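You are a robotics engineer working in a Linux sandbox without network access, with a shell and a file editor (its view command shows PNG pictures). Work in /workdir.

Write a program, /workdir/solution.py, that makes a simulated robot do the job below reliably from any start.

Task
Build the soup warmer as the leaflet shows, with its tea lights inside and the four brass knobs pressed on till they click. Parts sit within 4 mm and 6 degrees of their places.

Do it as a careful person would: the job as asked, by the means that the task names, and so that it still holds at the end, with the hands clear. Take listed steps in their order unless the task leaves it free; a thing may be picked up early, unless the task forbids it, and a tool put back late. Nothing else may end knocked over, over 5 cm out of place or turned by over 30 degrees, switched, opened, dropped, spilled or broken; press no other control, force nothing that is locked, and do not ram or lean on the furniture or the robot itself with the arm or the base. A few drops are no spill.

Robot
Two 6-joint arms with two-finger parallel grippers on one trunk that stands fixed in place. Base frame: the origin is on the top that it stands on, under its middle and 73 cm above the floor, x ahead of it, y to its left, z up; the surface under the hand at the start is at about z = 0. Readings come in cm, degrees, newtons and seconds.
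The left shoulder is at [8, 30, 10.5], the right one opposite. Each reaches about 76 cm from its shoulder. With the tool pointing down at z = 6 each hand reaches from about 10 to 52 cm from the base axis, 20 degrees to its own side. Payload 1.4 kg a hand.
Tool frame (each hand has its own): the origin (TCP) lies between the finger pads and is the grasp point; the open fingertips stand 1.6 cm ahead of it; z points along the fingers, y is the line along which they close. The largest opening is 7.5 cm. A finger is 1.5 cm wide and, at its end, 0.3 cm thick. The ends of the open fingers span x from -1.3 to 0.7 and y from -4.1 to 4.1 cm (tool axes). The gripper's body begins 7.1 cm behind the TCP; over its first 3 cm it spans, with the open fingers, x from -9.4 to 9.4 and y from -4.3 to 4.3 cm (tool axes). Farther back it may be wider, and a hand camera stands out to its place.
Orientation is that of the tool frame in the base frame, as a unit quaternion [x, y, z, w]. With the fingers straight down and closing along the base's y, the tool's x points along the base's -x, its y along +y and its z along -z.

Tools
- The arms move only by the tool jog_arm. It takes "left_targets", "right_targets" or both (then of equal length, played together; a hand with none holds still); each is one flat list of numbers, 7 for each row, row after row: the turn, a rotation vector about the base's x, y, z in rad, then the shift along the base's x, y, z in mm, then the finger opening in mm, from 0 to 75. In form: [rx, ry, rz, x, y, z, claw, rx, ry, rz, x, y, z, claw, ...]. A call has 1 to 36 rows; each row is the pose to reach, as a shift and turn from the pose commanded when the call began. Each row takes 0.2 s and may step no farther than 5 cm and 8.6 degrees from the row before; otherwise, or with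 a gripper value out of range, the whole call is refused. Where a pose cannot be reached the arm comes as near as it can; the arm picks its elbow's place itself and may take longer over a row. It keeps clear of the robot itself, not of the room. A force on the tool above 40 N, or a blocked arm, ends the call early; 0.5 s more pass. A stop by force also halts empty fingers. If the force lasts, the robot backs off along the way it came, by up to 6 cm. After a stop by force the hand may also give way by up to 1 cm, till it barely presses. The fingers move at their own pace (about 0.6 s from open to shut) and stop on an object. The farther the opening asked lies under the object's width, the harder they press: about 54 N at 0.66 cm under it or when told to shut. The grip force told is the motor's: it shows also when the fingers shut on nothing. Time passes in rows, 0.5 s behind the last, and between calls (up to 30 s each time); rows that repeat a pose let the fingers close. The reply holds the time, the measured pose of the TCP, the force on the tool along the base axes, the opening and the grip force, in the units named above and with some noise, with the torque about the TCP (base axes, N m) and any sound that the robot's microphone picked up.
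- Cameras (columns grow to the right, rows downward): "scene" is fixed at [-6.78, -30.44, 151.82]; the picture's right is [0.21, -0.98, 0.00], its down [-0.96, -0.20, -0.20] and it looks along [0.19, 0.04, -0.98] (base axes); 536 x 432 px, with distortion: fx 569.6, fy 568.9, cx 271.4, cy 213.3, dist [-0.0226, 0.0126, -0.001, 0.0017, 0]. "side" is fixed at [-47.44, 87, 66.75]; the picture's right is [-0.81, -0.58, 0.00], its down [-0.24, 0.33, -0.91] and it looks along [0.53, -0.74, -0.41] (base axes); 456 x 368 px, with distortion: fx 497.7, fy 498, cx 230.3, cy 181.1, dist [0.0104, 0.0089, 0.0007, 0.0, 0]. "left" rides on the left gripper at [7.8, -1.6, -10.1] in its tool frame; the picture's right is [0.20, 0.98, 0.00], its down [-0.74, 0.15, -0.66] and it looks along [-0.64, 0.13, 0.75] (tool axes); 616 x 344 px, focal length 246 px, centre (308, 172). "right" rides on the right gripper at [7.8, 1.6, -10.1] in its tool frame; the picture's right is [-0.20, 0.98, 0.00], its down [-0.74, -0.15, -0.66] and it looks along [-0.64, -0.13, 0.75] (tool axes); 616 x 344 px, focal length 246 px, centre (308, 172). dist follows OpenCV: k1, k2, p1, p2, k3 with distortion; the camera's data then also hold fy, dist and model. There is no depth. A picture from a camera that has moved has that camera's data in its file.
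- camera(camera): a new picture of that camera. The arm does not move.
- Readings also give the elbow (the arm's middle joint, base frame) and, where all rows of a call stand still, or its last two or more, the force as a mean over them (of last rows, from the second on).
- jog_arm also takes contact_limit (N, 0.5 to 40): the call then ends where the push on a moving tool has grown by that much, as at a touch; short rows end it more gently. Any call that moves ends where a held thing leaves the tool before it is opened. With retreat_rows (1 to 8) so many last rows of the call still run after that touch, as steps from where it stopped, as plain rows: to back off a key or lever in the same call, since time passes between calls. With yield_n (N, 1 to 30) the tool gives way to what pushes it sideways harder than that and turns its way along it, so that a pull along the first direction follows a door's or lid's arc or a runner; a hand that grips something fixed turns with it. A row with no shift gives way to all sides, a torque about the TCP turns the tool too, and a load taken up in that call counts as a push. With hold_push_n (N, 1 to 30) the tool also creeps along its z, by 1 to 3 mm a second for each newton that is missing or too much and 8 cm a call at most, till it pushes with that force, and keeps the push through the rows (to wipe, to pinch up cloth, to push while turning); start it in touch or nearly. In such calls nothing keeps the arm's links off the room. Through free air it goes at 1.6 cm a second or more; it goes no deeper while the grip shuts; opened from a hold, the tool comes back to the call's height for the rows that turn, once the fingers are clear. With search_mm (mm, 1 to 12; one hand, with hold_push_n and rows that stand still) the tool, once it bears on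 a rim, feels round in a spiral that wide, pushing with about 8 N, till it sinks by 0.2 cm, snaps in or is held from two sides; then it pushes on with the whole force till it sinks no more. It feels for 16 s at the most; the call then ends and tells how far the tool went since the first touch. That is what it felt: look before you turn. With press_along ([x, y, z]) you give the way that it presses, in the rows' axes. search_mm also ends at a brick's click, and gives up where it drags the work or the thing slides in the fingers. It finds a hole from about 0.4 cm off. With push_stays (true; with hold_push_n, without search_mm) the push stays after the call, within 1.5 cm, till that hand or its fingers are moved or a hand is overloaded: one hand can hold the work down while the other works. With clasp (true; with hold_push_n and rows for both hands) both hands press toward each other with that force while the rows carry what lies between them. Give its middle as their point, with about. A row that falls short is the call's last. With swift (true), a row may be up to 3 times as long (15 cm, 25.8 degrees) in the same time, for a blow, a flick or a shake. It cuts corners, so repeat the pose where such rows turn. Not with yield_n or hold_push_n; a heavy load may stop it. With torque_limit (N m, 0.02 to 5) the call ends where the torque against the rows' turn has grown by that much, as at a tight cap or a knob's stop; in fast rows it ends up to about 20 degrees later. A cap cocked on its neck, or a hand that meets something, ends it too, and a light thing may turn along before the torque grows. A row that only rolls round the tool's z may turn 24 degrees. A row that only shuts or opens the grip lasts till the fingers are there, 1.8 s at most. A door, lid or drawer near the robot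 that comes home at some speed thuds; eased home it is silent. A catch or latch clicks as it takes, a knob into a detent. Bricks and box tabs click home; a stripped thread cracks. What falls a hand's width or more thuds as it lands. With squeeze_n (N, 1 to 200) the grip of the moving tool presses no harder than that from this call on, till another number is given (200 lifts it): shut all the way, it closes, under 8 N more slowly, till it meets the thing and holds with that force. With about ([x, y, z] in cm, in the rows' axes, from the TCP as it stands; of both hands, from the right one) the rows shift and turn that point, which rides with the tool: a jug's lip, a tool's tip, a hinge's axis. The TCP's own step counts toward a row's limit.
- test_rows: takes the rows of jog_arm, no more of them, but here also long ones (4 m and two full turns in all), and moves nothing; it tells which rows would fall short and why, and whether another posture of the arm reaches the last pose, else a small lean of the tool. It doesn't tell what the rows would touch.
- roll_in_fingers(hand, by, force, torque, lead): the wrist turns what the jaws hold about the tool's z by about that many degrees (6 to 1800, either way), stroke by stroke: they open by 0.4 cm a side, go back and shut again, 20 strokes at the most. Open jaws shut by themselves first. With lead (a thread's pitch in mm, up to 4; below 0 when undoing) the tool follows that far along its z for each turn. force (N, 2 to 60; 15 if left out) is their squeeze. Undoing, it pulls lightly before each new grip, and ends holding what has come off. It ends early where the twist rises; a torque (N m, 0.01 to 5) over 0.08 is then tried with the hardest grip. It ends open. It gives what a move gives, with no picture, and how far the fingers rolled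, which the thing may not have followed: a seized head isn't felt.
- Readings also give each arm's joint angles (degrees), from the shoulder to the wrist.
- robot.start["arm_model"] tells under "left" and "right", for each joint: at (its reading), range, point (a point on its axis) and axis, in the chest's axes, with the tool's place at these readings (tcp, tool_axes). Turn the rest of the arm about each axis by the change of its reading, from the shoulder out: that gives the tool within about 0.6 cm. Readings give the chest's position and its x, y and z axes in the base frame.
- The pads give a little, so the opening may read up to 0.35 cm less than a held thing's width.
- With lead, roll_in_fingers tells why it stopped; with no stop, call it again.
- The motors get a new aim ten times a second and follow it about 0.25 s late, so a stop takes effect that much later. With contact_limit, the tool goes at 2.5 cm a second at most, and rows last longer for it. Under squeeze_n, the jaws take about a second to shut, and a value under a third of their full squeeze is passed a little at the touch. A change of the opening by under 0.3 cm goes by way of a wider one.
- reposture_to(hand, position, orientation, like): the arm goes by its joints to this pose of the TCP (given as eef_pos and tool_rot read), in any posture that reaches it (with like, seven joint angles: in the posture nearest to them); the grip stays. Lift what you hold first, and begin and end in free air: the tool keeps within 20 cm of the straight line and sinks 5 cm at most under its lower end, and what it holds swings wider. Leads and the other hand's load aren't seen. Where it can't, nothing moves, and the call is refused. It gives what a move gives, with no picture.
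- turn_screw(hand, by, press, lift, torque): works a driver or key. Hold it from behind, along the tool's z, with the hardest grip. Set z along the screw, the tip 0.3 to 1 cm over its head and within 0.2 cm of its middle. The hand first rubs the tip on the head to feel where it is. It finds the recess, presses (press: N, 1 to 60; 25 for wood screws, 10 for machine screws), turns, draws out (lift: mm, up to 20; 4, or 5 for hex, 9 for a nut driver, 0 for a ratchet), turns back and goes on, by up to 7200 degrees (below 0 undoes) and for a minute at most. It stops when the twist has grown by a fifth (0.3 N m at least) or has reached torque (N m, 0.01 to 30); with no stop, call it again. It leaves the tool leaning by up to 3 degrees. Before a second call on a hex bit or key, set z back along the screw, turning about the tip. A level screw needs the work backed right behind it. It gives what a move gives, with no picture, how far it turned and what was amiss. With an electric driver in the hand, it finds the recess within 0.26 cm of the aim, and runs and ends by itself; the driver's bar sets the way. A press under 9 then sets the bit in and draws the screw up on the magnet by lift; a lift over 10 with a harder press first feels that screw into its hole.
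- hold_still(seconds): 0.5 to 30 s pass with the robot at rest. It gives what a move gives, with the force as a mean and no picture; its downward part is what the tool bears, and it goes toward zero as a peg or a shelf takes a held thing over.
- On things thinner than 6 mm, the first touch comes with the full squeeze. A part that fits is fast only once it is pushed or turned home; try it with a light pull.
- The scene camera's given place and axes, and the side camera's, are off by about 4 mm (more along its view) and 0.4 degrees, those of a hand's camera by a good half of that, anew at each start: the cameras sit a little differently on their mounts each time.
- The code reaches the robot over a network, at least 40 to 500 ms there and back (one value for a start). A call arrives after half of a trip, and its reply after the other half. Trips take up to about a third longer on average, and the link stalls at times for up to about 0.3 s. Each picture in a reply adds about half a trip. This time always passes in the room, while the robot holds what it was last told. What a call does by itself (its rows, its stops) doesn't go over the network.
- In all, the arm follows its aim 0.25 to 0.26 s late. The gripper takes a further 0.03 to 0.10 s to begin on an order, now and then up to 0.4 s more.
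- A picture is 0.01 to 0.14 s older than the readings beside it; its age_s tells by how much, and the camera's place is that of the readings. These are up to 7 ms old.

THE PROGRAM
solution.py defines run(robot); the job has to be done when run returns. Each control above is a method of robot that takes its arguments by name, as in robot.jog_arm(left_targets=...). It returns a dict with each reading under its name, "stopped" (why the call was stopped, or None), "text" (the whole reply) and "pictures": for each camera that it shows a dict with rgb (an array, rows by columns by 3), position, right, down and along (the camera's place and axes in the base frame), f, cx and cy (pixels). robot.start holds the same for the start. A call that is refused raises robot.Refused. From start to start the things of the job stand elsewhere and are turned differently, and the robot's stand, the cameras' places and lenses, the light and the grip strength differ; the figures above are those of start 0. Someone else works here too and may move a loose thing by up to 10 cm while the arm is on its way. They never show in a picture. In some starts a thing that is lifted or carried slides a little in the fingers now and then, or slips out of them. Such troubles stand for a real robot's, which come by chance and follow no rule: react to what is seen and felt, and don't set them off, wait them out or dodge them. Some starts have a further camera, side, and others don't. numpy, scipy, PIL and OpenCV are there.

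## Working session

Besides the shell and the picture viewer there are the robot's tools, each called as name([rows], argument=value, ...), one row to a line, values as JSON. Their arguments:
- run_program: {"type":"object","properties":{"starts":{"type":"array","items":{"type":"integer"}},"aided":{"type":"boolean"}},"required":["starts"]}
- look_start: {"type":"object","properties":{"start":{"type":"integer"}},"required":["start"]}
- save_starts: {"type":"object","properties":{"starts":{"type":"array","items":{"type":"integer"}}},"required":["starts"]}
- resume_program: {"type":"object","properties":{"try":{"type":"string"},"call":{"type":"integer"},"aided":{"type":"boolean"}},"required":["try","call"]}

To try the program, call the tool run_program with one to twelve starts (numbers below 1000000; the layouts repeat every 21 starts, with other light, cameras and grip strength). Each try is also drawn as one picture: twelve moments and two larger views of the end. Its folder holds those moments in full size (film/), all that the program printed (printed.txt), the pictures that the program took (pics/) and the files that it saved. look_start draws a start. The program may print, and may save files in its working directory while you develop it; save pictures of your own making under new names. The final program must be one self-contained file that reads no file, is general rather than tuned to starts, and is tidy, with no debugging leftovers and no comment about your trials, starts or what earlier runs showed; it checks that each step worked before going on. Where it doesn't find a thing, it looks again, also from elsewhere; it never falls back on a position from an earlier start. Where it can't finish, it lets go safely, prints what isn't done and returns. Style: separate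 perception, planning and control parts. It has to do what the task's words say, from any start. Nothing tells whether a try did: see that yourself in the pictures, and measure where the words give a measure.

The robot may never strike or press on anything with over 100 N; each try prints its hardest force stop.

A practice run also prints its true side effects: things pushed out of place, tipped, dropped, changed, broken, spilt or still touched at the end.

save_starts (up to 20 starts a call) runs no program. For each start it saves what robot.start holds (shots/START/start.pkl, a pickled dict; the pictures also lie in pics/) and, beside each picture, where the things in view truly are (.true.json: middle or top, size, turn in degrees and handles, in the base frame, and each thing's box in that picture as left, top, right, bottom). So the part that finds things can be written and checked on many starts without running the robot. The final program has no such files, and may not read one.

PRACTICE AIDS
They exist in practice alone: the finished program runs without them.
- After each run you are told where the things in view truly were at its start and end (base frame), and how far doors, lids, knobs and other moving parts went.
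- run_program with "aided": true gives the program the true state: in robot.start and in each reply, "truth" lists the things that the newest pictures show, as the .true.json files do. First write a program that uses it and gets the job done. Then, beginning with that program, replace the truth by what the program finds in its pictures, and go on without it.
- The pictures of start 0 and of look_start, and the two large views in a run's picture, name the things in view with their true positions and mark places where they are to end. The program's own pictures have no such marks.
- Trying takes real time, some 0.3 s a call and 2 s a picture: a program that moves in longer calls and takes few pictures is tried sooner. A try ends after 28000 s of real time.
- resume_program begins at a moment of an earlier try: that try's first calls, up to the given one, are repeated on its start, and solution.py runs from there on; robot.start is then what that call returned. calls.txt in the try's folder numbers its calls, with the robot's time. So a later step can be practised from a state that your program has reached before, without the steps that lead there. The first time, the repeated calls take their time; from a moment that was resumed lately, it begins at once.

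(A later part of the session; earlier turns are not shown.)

```bash
cd /workdir; ls; wc -l src/*.py devlayer.py; cat src/10_geometry.py src/20_shapes.py
```

```text
__pycache__
calls.py
chartdata.py
dev.py
devlayer.py
devworld.py
ed.py
exp
grid.py
mk.sh
mont.py
old
pics
runs
shots
show.py
solution.py
src
start0
t_cache.py
t_cal.py
t_cal3.py
t_col.py
t_exam.py
t_fric.py
t_fric2.py
t_fric3.py
t_held.py
t_joint.py
t_leaf.py
t_moved.py
t_pick.py
t_plan.py
t_probe.py
t_prof.py
t_rect.py
t_ring.py
t_round.py
t_self.py
t_self2.py
t_self3.py
t_self4.py
t_spot.py
t_survey.py
t_tile.py
t_v.py
tab.py
tr.sh
v
  130 src/10_geometry.py
  135 src/20_shapes.py
  163 src/25_parts.py
  142 src/30_views.py
  229 src/40_survey.py
  195 src/50_kinematics.py
  270 src/60_planning.py
  123 src/70_control.py
  451 src/80_job.py
   91 devlayer.py
 1929 total
"""Builds the soup warmer: cups, tea lights, tiles, grate and knobs, in the leaflet's order."""

import itertools
import math
import re
from collections import namedtuple
from dataclasses import dataclass

import cv2
import numpy as np
from scipy.sparse.csgraph import dijkstra
from scipy.spatial.transform import Rotation

# =====================================================================================
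# GEOMETRY: poses are 4 x 4 matrices, lengths are cm, angles are radians
# =====================================================================================

DEG = math.pi / 180
UP = np.array([0.0, 0.0, 1.0])
HANDS = ("left", "right")
CORNERS = list(itertools.product((-1, 1), repeat=2))


def turn(vector):
    """Rotation matrix of a rotation vector."""
    return cv2.Rodrigues(np.asarray(vector, float))[0]


def turn_vector(rotation):
    """Rotation vector of a rotation matrix."""
    r = rotation
    axis = np.array([r[2, 1] - r[1, 2], r[0, 2] - r[2, 0], r[1, 0] - r[0, 1]]) / 2
    sine, cosine = math.sqrt(axis @ axis), (r[0, 0] + r[1, 1] + r[2, 2] - 1) / 2
    if cosine < -0.99:
        return Rotation.from_matrix(r).as_rotvec()
    return axis * (math.atan2(sine, cosine) / sine) if sine > 1e-9 else axis


def pose(place=(0, 0, 0), rotation=None, yaw=None):
    out = np.eye(4)
    out[:3, 3] = place
    if rotation is not None:
        out[:3, :3] = rotation
    if yaw is not None:
        out[:3, :3] = turn([0, 0, yaw]) @ out[:3, :3]
    return out


def inverse(frame):
    return pose(-frame[:3, :3].T @ frame[:3, 3], frame[:3, :3].T)


def carry(frame, points):
    """Points given in a frame, expressed in that frame's parent."""
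    return np.asarray(points) @ frame[:3, :3].T + frame[:3, 3]


def nudged(frame, step):
    """The frame shifted by step[:3] and turned by step[3:] about its origin, in its parent's axes."""
    return pose(frame[:3, 3] + step[:3], turn(step[3:]) @ frame[:3, :3])


def shifted(frame, shift):
    return pose(frame[:3, 3] + shift, frame[:3, :3])


def gap(start, end):
    """The step for which nudged(start, step) is end."""
    return np.r_[end[:3, 3] - start[:3, 3], turn_vector(end[:3, :3] @ start[:3, :3].T)]


def norm(vector):
    return float(np.linalg.norm(vector))


def apart(one, other):
    """Distance between two frames as seen from above."""
    return norm(one[:2, 3] - other[:2, 3])


def unit(vectors):
    vectors = np.asarray(vectors, float)
    return vectors / np.maximum(np.linalg.norm(vectors, axis=-1, keepdims=True), 1e-9)


def wrap(angle, period=2 * math.pi):
    return (angle + period / 2) % period - period / 2


def yaw_of(frame):
    return math.atan2(frame[1, 0], frame[0, 0])


def angle_between(a, b):
    return math.acos(max(-1.0, min(1.0, float(np.dot(a, b)))))


def tilt_of(frame):
    """Angle between a frame's z and the vertical."""
    return angle_between(frame[:3, 2], UP)


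def pointed(frame, axis):
    """The frame turned about its origin, by the shortest way, until its z lies along axis."""
    pivot = np.cross(frame[:3, 2], axis)
    pivot = unit(pivot) if norm(pivot) > 1e-6 else frame[:3, 0]
    return nudged(frame, np.r_[0, 0, 0, pivot * angle_between(frame[:3, 2], axis)])


def axis_turns(axis, angles):
    """A stack of rotations about the x (0), y (1) or z (2) axis."""
    a, b = (axis + 1) % 3, (axis + 2) % 3
    out = np.zeros((len(angles), 3, 3))
    out[:, axis, axis] = 1
    out[:, a, a] = out[:, b, b] = np.cos(angles)
    out[:, b, a], out[:, a, b] = np.sin(angles), -np.sin(angles)
    return out


def tool_rotation(heading, pitch):
    """Fingers down, camera looking along heading, fingertips swung that way by pitch."""
    return turn([0, 0, heading]) @ turn([0, -pitch, 0]) @ np.diag([-1.0, 1.0, -1.0])


def circle(count):
    """Unit vectors evenly spread round the z axis."""
    angles = np.arange(count) * 2 * math.pi / count
    return np.c_[np.cos(angles), np.sin(angles), np.zeros(count)]


Mark = namedtuple("Mark", "points outward facing look")   # an outline drawn on a face


def rim(radius, z, side, look, x=0, y=0):
    """A circle on a face that points up (side 1) or down."""
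    radial = circle(max(16, round(radius * 42)))
    return Mark(radial * radius + (x, y, z), radial, side * UP, look)


class Shape:
    """A rigid thing made of boxes (low, high, look) and upright drums (x, y, radius, low, high, look).

    A look names the colour cue by which a solid or a mark stands out from what lies round it.
    """

    def __init__(self, boxes=(), drums=(), marks=(), spacing=0.3):
        boxes = [(np.minimum(a, b), np.maximum(a, b), look) for a, b, look in boxes]
        self.drums, self.marks, self.spacing = list(drums), list(marks), spacing
        self.lows, self.highs = (np.array([box[i] for box in boxes], float).reshape(-1, 3) for i in (0, 1))
        self.looks = np.array([solid[-1] for solid in boxes + self.drums])
        parts = [edge for box in boxes for edge in self._box_edges(*box)]
        for x, y, radius, low, high, look in self.drums:
            parts += [self._circle(x, y, radius, z, side, look) for z, side in ((low, -1), (high, 1))]
        self.creases = [np.concatenate(column) for column in zip(*parts)]
        self.low, self.high = self.creases[0].min(0), self.creases[0].max(0)
        self.radius = np.linalg.norm(self.creases[0], axis=1).max()

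    def _box_edges(self, low, high, look):
        for along, a, b in ((0, 1, 2), (1, 2, 0), (2, 0, 1)):
            count = max(2, round((high[along] - low[along]) / self.spacing))
            for side_a, side_b in CORNERS:
                points, tangents, face_a, face_b = np.zeros((4, count, 3))
                points[:, along], tangents[:, along] = np.linspace(low[along], high[along], 2 * count + 1)[1::2], 1
                points[:, a], face_a[:, a] = (high if side_a > 0 else low)[a], side_a
                points[:, b], face_b[:, b] = (high if side_b > 0 else low)[b], side_b
                yield points, tangents, face_a, face_b, np.full(count, look, "U8")

    def _circle(self, x, y, radius, z, side, look):
        radial = circle(max(16, round(2 * math.pi * radius / self.spacing)))
        return (radial * radius + (x, y, z), np.cross(UP, radial), radial, np.tile(side * UP, (len(radial), 1)),
                np.full(len(radial), look, "U8"))

    def distance(self, points):
        """Distance of points from the surface, below zero inside."""
        least = np.full(len(points), np.inf)
        outside = [np.maximum(low - points, points - high) for low, high in zip(self.lows, self.highs)]
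        for x, y, radius, low, high, _ in self.drums:
            outside.append(np.c_[np.hypot(points[:, 0] - x, points[:, 1] - y) - radius,
                                 np.maximum(low - points[:, 2], points[:, 2] - high)])
        for beyond in outside:
            worst, beyond = beyond.max(1), np.maximum(beyond, 0)
            least = np.minimum(least, np.where(worst < 0, worst, np.sqrt(np.einsum("ij,ij->i", beyond, beyond))))
        return least

    def spans(self, eye, rays):
        """For each ray and solid, where along the ray it enters and leaves (enters > leaves on a miss)."""
        rays = np.where(np.abs(rays) < 1e-9, 1e-9, rays)
        enters, leaves = -np.inf, np.inf
        for i in range(3):
            a, b = ((ends[:, i] - eye[i]) / rays[:, i:i + 1] for ends in (self.lows, self.highs))
            enters, leaves = np.maximum(enters, np.minimum(a, b)), np.minimum(leaves, np.maximum(a, b))
        enters, leaves, flat = [enters], [leaves], (rays[:, :2] ** 2).sum(1)
        for x, y, radius, low, high, _ in self.drums:
            offset = np.array([x, y]) - eye[:2]
            middle = rays[:, :2] @ offset / flat
            square = middle ** 2 - (offset @ offset - radius ** 2) / flat
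            half = np.where(square > 0, np.sqrt(np.abs(square)), -1e9)
            a, b = (low - eye[2]) / rays[:, 2], (high - eye[2]) / rays[:, 2]
            enters.append(np.maximum(middle - half, np.minimum(a, b))[:, None])
            leaves.append(np.minimum(middle + half, np.maximum(a, b))[:, None])
        return np.hstack(enters), np.hstack(leaves)

    def hides(self, eye, points, slack=0.08):
        """Which points cannot be seen from eye because of this shape."""
        rays = points - eye
        enters, leaves = self.spans(eye, rays)
        limit = 1 - slack / np.linalg.norm(rays, axis=1, keepdims=True)
        return ((enters < leaves) & (enters > 0) & (enters < limit)).any(1)

    def silhouette(self, eye, pixel_angle):
        points, tangents, face_a, face_b, looks = self.creases
        keep = (((eye - points) * face_a).sum(1) > 0) != (((eye - points) * face_b).sum(1) > 0)
        parts = [(points[keep], tangents[keep], (face_a + face_b)[keep], looks[keep])]
        for x, y, radius, low, high, look in self.drums:
            distance = math.hypot(eye[0] - x, eye[1] - y)
            for side in (-1, 1) if distance > 1.5 * radius else ():
                angle = math.atan2(eye[1] - y, eye[0] - x) + side * math.acos(radius / distance)
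                radial = np.array([math.cos(angle), math.sin(angle), 0])
                heights = np.linspace(low, high, max(7, round((high - low) / self.spacing)))[1:-1, None]
                parts.append((radial * radius + (x, y, 0) + heights * UP, np.tile(UP, (len(heights), 1)),
                              np.tile(radial, (len(heights), 1)), np.full(len(heights), look, "U8")))
        points, tangents, outward, looks = (np.concatenate(column) for column in zip(*parts))
        across = unit(np.cross(tangents, points - eye))
        across *= np.sign((across * outward).sum(1, keepdims=True))
        beside = points + across * 2 * pixel_angle * np.linalg.norm(points - eye, axis=1, keepdims=True)
        enters, leaves = self.spans(eye, beside - eye)
        alike = (looks[:, None] == self.looks[None]) | (enters < 0.98)
        keep = ~((enters < leaves) & (leaves > 0) & alike).any(1) & (looks != "")
        keep[keep] = ~self.hides(eye, points[keep])
        return points[keep], tangents[keep], across[keep], looks[keep]

    def outline(self, eye, pixel_angle):
        """Points on the edges seen from eye, with their tangents, outward directions and looks."""
        parts = [self.silhouette(eye, pixel_angle)]
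        for points, outward, facing, look in self.marks:
            if unit(eye - points.mean(0)) @ facing > 0.2:
                parts.append((points, np.cross(facing, outward), outward, np.full(len(points), look, "U8")))
        return [np.concatenate(column) for column in zip(*parts)]


class Lathe(Shape):
    """A convex thing turned about its z axis, given as rings (radius, z)."""

    def __init__(self, rings, look, marks, spacing=0.15):
        radii, heights = np.transpose(rings)
        super().__init__((), [(0, 0, radii.max(), heights.min(), heights.max(), look)], marks, spacing)
        self.skin = np.vstack([circle(72) * radius + z * UP for radius, z in rings])

    def silhouette(self, eye, pixel_angle):
        seen = carry(inverse(pointed(pose(eye), unit(-eye))), self.skin)
        flat = seen[:, :2] / seen[:, 2:]
        hull = cv2.convexHull((flat * 1000).astype(np.float32), returnPoints=False)[:, 0]
        hull = np.r_[hull, hull[0]]
        run = np.r_[0, np.cumsum(np.linalg.norm(np.diff(flat[hull], axis=0), axis=1))]
        count = round(run[-1] * norm(eye) / self.spacing) if self.looks[0] else 0
        marks = np.arange(count) * run[-1] / max(count, 1)
        points = np.transpose([np.interp(marks, run, column) for column in self.skin[hull].T])
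        tangents = unit(np.diff(self.skin[hull], axis=0))[np.searchsorted(run, marks, "right") - 1]
        return points, tangents, unit(points), np.full(count, self.looks[0], "U8")


def block(half, centre=(0, 0, 0), look=""):
    return np.subtract(centre, half), np.add(centre, half), look
```

```bash
cd /workdir; cat src/25_parts.py src/30_views.py
```

```text
# =====================================================================================
# THE KIT AND ITS SURROUNDINGS: a part's frame lies at its middle, the base's on the table
# =====================================================================================

PIN_X, PIN_Y = 10.0, 5.5
PLATE_TOP, POST_TOP, PIN_TOP, BOARD_TOP = 1.8, 7.8, 9.6, 0.9


def base_shape(grooved):
    boxes = [((-11.43, -6.93, 0.77 if grooved else 0), (11.43, 6.93, 1.66), "dark")]
    walls = [(-.4, .86, -.4, .86), (-.86, -.4, .35, .86), (-.86, -.4, -.86, -.35), (.35, .86, -.86, -.4),
             (-.86, -.35, -.86, -.4)] if grooved else [(-.86, .86, -.86, .86)]
    for (sx, sy), (x0, x1, y0, y1) in itertools.product(CORNERS, walls):
        boxes.append(((sx * (PIN_X + x0), sy * (PIN_Y + y0), 1.66), (sx * (PIN_X + x1), sy * (PIN_Y + y1), POST_TOP), "dark"))
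    return Shape(boxes, [(sx * PIN_X, sy * PIN_Y, 0.39, POST_TOP, 9.51, "brass") for sx, sy in CORNERS])


def grate_shape():
    boxes = [block((1.3, 1.3, 0.3), (sx * PIN_X, sy * PIN_Y, 0), "iron") for sx, sy in CORNERS]
    boxes += [block((8.7, 0.6, 0.3), (0, y, 0), "iron") for y in (-PIN_Y, PIN_Y)]
    boxes += [block((0.6, 4.2, 0.3), (x, 0, 0), "iron") for x in (-PIN_X, PIN_X)]
    boxes += [block((0.55, 4.9, 0.3), (x, 0, 0), "iron") for x in (-6, -2, 2, 6)]
    return Shape(boxes, marks=[rim(0.5, 0.3, 1, "any", sx * PIN_X, sy * PIN_Y) for sx, sy in CORNERS])


def tile_shape(half, flowers):
    """A white slab with two stripes and a row of six-petalled flowers on either face."""
    tips = circle(12)[[10, 11, 0, 1, 2]]
    petals, normals = (np.vstack([carry(pose(yaw=i * 60 * DEG), part) for i in range(6)])[:, [0, 2, 1]]
                       for part in (tips * (0.82, 0.39, 0) + (1, 0, 0), unit(tips * (0.39, 0.82, 0))))
    line, marks = np.outer(np.arange(0.5 - half, half, 0.5), (1, 0, 0)), []
    for face in np.array([(0, -1, 0), (0, 1, 0)]):
        marks += [Mark(petals + face / 4 + (x, 0, 0), normals, face, "red") for x in flowers]
        marks += [Mark(line + face / 4 + UP * (2.37 * level + 0.09 * edge), np.tile(edge * UP, (len(line), 1)), face, "dark")
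                  for level, edge in CORNERS]
    return Shape([block((half, 0.25, 2.8), look="white")], marks=marks, spacing=0.25)


BASE, BASE_HULL, GRATE = base_shape(True), base_shape(False), grate_shape()
CUP = Lathe([(2.4, -0.85), (2.4, 0.85)], "", [rim(2.4, 0.85, 1, "glaze"), rim(2.05, 0.85, 1, "dark")])
LIGHT = Lathe([(1.9, -0.75), (1.9, 0.75)], "", [rim(1.9, 0.75, 1, "iron")])
KNOB = Lathe([(1.04, -0.82), (1.08, 0.33), (0.88, 0.82)], "brass",
             [rim(0.45, -0.82, -1, "dark"), rim(1.04, -0.82, -1, "any"), rim(0.88, 0.82, 1, "any")], 0.12)
LONG_TILE, SHORT_TILE = tile_shape(9.5, (-6.87, -2.29, 2.29, 6.87)), tile_shape(5.0, (-2.22, 2.22))
RACK_PLACES = [(0, 5.4, 9.5), (0, 0, 9.5), (-6.8, -5.8, 5.0), (6.8, -5.8, 5.0)]
RACK = Shape([block((half, 0.25, 2.8), (x, y, 0), "white") for x, y, half in RACK_PLACES], spacing=0.6)
CLIPS = Shape([block((3.5, 0.9, 0.8), (x, y, -2.0)) for x, y, _ in RACK_PLACES], spacing=9)
BOARD = Shape([((-14, -14, 0), (14, 14, BOARD_TOP), "wood")], spacing=0.7)
LEAFLET = Shape([((0, -21, 0), (0.1, 21, 29.7), "white")], spacing=1.0)
LEAFLET_LEAN = turn([0, 30 * DEG, 0])
TRUNK = Shape(drums=[(0, 0, 4.9, 0, 4.5, ""), (0, 0, 3.9, 4.5, 10, "")], spacing=9)
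POLE = Shape(drums=[(0, 0, 2.6, 0, 60, ""), (2.2, 0, 8.5, 52, 66, "")], spacing=9)
POLE_FRAME = pose((0, 0, 8), turn([0, -15 * DEG, 0]))
TABLE_LOW, TABLE_HIGH = np.array([-42, -64]), np.array([38, 58])   # from the middle between the boards
KEEP_OUT = Shape([((-90, -99, 0), (90, TABLE_LOW[1], 99), ""), ((-90, TABLE_HIGH[1] + 9, 0), (90, 120, 18), "")], spacing=99)
ARM_FOOT = Shape([((-3.9, -10.6, 0), (4.1, 10.6, 1.0), "")], [(0, 0, 4.0, 0, 7, "")], spacing=9)


def grips(pinches, depth, pitches):
    """Tool poses in a part's frame that put a point of it between the pads, depth ahead of the TCP."""
    return np.array([pose(pinch, tool_rotation(0, pitch * DEG)) @ pose((-0.2, 0, -depth))
                     for pinch in pinches for pitch in pitches])


@dataclass(eq=False)
class Kind:
    """A sort of part: where it belongs on the base, and how it is held and put there."""

    name: str
    shape: Shape
    seats: list
    grips: np.ndarray
    width: float      # between the pads
    opening: float    # of the fingers as they come down round it
    squeeze: float    # newtons
    entry: float      # height over its seat at which it first meets what receives it
    drop: float = 0   # height over its seat at which it is let go

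    @property
    def round(self):
        return isinstance(self.shape, Lathe)

    @property
    def spins(self):
        """The turns about its upright axis that leave it looking the same."""
        count = 24 if self.round else 2
        return np.array([pose(yaw=2 * math.pi * i / count) for i in range(count)])


PITCHES = range(-25, 46, 5)
CUPS = Kind("cup", CUP, [pose((x, 0, PLATE_TOP + 0.85)) for x in (0, -6, 6)],
            grips([(0, 0, 0.55)], 1.0, PITCHES), 4.8, 6.8, 30, 0.45)
LIGHTS = Kind("tea light", LIGHT, [pose((x, 0, PLATE_TOP + 1.15)) for x in (0, -6, 6)],
              grips([(0, 0, 0.5)], 1.1, PITCHES), 3.8, 5.8, 25, 1.3, 0.8)
LONG_TILES = Kind("long tile", LONG_TILE, [pose((0, y, PLATE_TOP + 2.8)) for y in (-PIN_Y, PIN_Y)],
                  grips([(-3.8, 0, 1.5), (-5.2, 0, 1.5)], 0.5, PITCHES), 0.5, 2.2, 200, POST_TOP - PLATE_TOP)
SHORT_TILES = Kind("short tile", SHORT_TILE, [pose((x, 0, PLATE_TOP + 2.8), yaw=90 * DEG) for x in (-PIN_X, PIN_X)],
                   grips([(0, 0, 1.5), (-1.5, 0, 1.5)], 0.5, PITCHES), 0.5, 2.2, 200, POST_TOP - PLATE_TOP)
GRATES = Kind("grate", GRATE, [pose((0, 0, POST_TOP + 0.3))],
              pose(yaw=90 * DEG) @ grips([(0, 0, 0)], 0.7, PITCHES), 5.1, 6.8, 200, PIN_TOP - POST_TOP)
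KNOBS = Kind("knob", KNOB, [pose((sx * PIN_X, sy * PIN_Y, POST_TOP + 1.55)) for sx, sy in CORNERS],
             grips([(0, 0, 0.25), (0, 0, 0.55)], 0.95, range(-35, 56, 5)), 2.16, 3.8, 200, 1.1)
TURNING_GRIPS = grips([(0, 0, 0.2), (0, 0, -0.2)], 1.1, range(-180, 180, 5))
BUILD_ORDER = [CUPS, LIGHTS, LONG_TILES, SHORT_TILES, GRATES, KNOBS]


@dataclass(eq=False)
class Thing:
    """A part as last seen."""

    kind: Kind
    frame: np.ndarray
    examined: str = ""   # the hand whose camera has fitted its pose from close by
    lift: float = 0      # how much higher than its frame it seemed to that hand


class World:
    """What is known to be on the table. Solids are pairs (shape, frame)."""

    def __init__(self, feet):
        self.base, self.middle, self.boards, self.fixtures, self.loose, self.seated = None, None, [], [], [], {}
        self.body = [(TRUNK, pose()), (POLE, POLE_FRAME)] + [(ARM_FOOT, pose(foot)) for foot in feet]

    def seat(self, kind, index):
        """Where a part belongs; a tea light follows its cup."""
        seat = kind.seats[index].copy()
        if kind is LIGHTS:
            seat[:2, 3] = self.seated[CUPS, index][:2, 3]
        return self.base @ seat

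    def empty_seats(self, kind):
        return [index for index in range(len(kind.seats)) if (kind, index) not in self.seated]

    def of_kind(self, kind):
        return [thing for thing in self.loose if thing.kind is kind]

    def built(self):
        return [(kind.shape, self.base @ frame) for (kind, _), frame in self.seated.items()]

    def parts(self, without=None):
        return self.built() + [(thing.kind.shape, thing.frame) for thing in self.loose if thing is not without]

    def furnishings(self, without=None):
        return self.fixtures + self.parts(without) + [(BASE_HULL, self.base)]

    def hiders(self, without=None):
        return self.body + self.furnishings(without)

    def obstacles(self, without=None):
        return self.furnishings(without) + [(BOARD, frame) for frame in self.boards] + [(KEEP_OUT, pose(self.middle))]

    def on_table(self, points, border):
        local = (points - self.middle)[..., :2]
        return ((local > TABLE_LOW + border) & (local < TABLE_HIGH - border)).all(-1)

    def ground(self, points):
        """Height of the table, a board or the base's plate under points."""
        heights = np.zeros(np.shape(points)[:-1])
        for shape, frame, top in [(BOARD, frame, BOARD_TOP) for frame in self.boards] + [(BASE, self.base, PLATE_TOP)]:
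            heights[(abs(carry(inverse(frame), points)[..., :2]) < shape.high[:2]).all(-1)] = top
        return heights


# =====================================================================================
# PERCEPTION: pictures, and shapes fitted to the edges in them
# =====================================================================================

CUES = {
    "dark": lambda r, g, b: -np.log(np.maximum(np.maximum(r, g), b) + 15) / 2,
    "bright": lambda r, g, b: np.log(np.minimum(np.minimum(r, g), b) + 15),
    "grey": lambda r, g, b: 4 * (b - r) / (r + g + b + 30),
    "wood": lambda r, g, b: 2 * (r - b) / (r + g + b + 30),
    "brass": lambda r, g, b: 3 * (g - b) / (r + g + b + 30),
    "red": lambda r, g, b: 2 * (r - g) / (r + g + b + 30),
}
LOOKS = {"white": ("bright", "grey"), "iron": ("grey", "bright", "dark"), "any": ("dark", "bright"),
         "glaze": ("red", "dark", "bright")}

Fit = namedtuple("Fit", "frame support count doubt information")


def sample(image, pixels):
    pixels = pixels.astype(np.float32)
    return cv2.remap(image, pixels[..., 0], pixels[..., 1], cv2.INTER_CUBIC, borderMode=cv2.BORDER_REPLICATE)


def camera_pose(picture):
    axes = np.transpose([picture["right"], picture["down"], picture["along"]])
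    return pose(picture["position"], Rotation.from_matrix(axes).as_matrix())


class View:
    """A picture, the pose it was taken from, and a mask of the pixels that the robot covers."""

    def __init__(self, picture):
        self.colours = cv2.GaussianBlur(picture["rgb"].astype(np.float32), (0, 0), 0.6)
        self.frame = camera_pose(picture)
        self.focal = np.array([picture["f"], picture.get("fy", picture["f"])])
        self.centre = np.array([picture["cx"], picture["cy"]])
        self.distortion = picture.get("dist")
        self.covered = np.zeros(self.colours.shape[:2], np.uint8)
        self.cues = {}

    @property
    def eye(self):
        return self.frame[:3, 3]

    def cue(self, name):
        if name not in self.cues:
            self.cues[name] = CUES[name](*cv2.split(self.colours))
        return self.cues[name]

    def project(self, points):
        """Pixels of points; those behind the camera land far outside the picture."""
        local = (points - self.eye) @ self.frame[:3, :3]
        flat = np.where(local[..., 2:] > 1, local[..., :2] / np.maximum(local[..., 2:], 1), 9.0)
        if self.distortion is not None:
            k1, k2, p1, p2, k3 = self.distortion
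            x, y = flat[..., 0], flat[..., 1]
            r = np.minimum(x * x + y * y, 1.0)
            flat = flat * (1 + r * (k1 + r * (k2 + r * k3)))[..., None] + np.stack(
                [2 * p1 * x * y + p2 * (r + 2 * x * x), p1 * (r + 2 * y * y) + 2 * p2 * x * y], -1)
        return flat * self.focal + self.centre

    def cover(self, points, border):
        """Mask the convex hull of some points."""
        hull = cv2.convexHull(np.round(self.project(points)).astype(np.int32))
        cv2.fillConvexPoly(self.covered, hull, 1)
        cv2.polylines(self.covered, [hull], True, 1, 2 * border)

    def cover_balls(self, centres, radii):
        depths = (centres - self.eye) @ self.frame[:3, 2]
        for pixel, radius, depth in zip(np.round(self.project(centres)).astype(int).tolist(), radii, depths):
            if depth > 1.5 * radius:
                cv2.circle(self.covered, pixel, round(radius * self.focal[0] / depth), 1, -1)

    def sees(self, points, hiders=()):
        """Which points are in the picture, and behind neither the robot nor a hider (shape, frame)."""
        pixels = np.round(self.project(points)).astype(int)
        seen = ((pixels > 3) & (pixels < np.array(self.covered.shape[::-1]) - 4)).all(1)
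        seen[seen] = self.covered[pixels[seen, 1], pixels[seen, 0]] == 0
        for shape, frame in hiders:
            rays, middle = unit(points - self.eye), frame[:3, 3] - self.eye
            near = seen & (middle @ middle - (rays @ middle) ** 2 < shape.radius ** 2)
            if near.any():
                seen[near] = ~shape.hides(carry(inverse(frame), self.eye), carry(inverse(frame), points[near]))
        return seen

    def edges(self, shape, frame, reach, hiders):
        """Seeks the shape's edges within reach pixels of where the frame puts them.

        Gives for each edge point its pixels of travel per step of the frame, how far off
        the edge was found, and whether it was found at all.
        """
        points, tangents, outward, looks = shape.outline(carry(inverse(frame), self.eye), 1 / self.focal[0])
        points = carry(frame, points)
        keep = self.sees(points, hiders)
        if not keep.any():
            return np.zeros((0, 6)), np.zeros(0), np.zeros(0, bool)
        points, looks, pixels = points[keep], looks[keep], self.project(points[keep])
        travel = (self.project(points[:, None] + np.eye(3) * 1e-3) - pixels[:, None]) * 1e3
        along, out = (np.einsum("ni,nij->nj", way[keep] @ frame[:3, :3].T, travel) for way in (tangents, outward))
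        normals = unit(along[:, ::-1] * (-1, 1))
        normals *= np.sign((normals * out).sum(1, keepdims=True))
        steps = np.arange(-reach - 2, reach + 2.1, 0.5)
        lines = pixels[:, None] + steps[:, None] * normals[:, None]
        colours = sample(self.colours, lines)
        sharpness = np.linalg.norm(colours[:, 5:-3] - colours[:, 3:-5], axis=2)
        contrast = np.zeros_like(sharpness)
        for look in set(looks):
            chosen = looks == look
            values = [sample(self.cue(name), lines[chosen]) for name in LOOKS.get(look, [look])]
            contrast[chosen] = np.max([value[:, 1:-7] - value[:, 7:-1] for value in values], axis=0)
        before, here, after = sharpness[:, :-2], sharpness[:, 1:-1], sharpness[:, 2:]
        merit = np.clip(contrast[:, 1:-1] / 0.25, 0, 1) * np.sqrt(here) * (here >= before) * (here >= after)
        merit *= 1 - 0.4 * (steps[5:-5] / reach) ** 2
        best = np.arange(len(merit)), merit.argmax(1)
        bend = before[best] - 2 * here[best] + after[best] - 1e-6
        offsets = steps[5:-5][best[1]] + 0.5 * np.clip((before[best] - after[best]) / (2 * bend), -0.5, 0.5)
        pull = np.einsum("nij,nj->ni", travel, normals)
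        found = (contrast[:, 1:-1][best] > 0.1) & (merit[best] > 1)
        return np.c_[pull, np.cross(points - frame[:3, 3], pull)], offsets, found


def fit(shape, guess, views, spread, reach, hiders=(), axes=None):
    """The shape's pose that best suits the views.

    Spread says how far off the guess may be along and about its own or the given axes (cm and degrees).
    """
    axes = (guess if axes is None else axes)[:3, :3]
    prior = np.kron(np.eye(2), axes.T) / (np.array(spread) * (1, 1, 1, DEG, DEG, DEG))[:, None]
    frame = guess
    for reach in [r for r in (30, 20, 12, 8, 5, 3, 2, 2) if r <= reach]:
        slopes, offsets, found = map(np.concatenate, zip(*(view.edges(shape, frame, reach, hiders) for view in views)))
        drift, step = prior @ gap(guess, frame), np.zeros(6)
        for scale in np.geomspace(reach, max(0.4, reach / 5), 6):
            weighted = slopes.T * found / (1 + ((offsets - slopes @ step) / scale) ** 2)
            information = weighted @ slopes
            step = np.linalg.solve(information + prior.T @ prior, weighted @ offsets - prior.T @ drift)
        frame = nudged(frame, step)
    support = np.sum(found / (1 + ((offsets - slopes @ step) / 0.7) ** 4)) / max(len(found), 1)
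    doubt = math.sqrt(np.trace(np.linalg.inv(information + prior.T @ prior)[:3, :3]))
    return Fit(frame, support, len(found), doubt, information)
```

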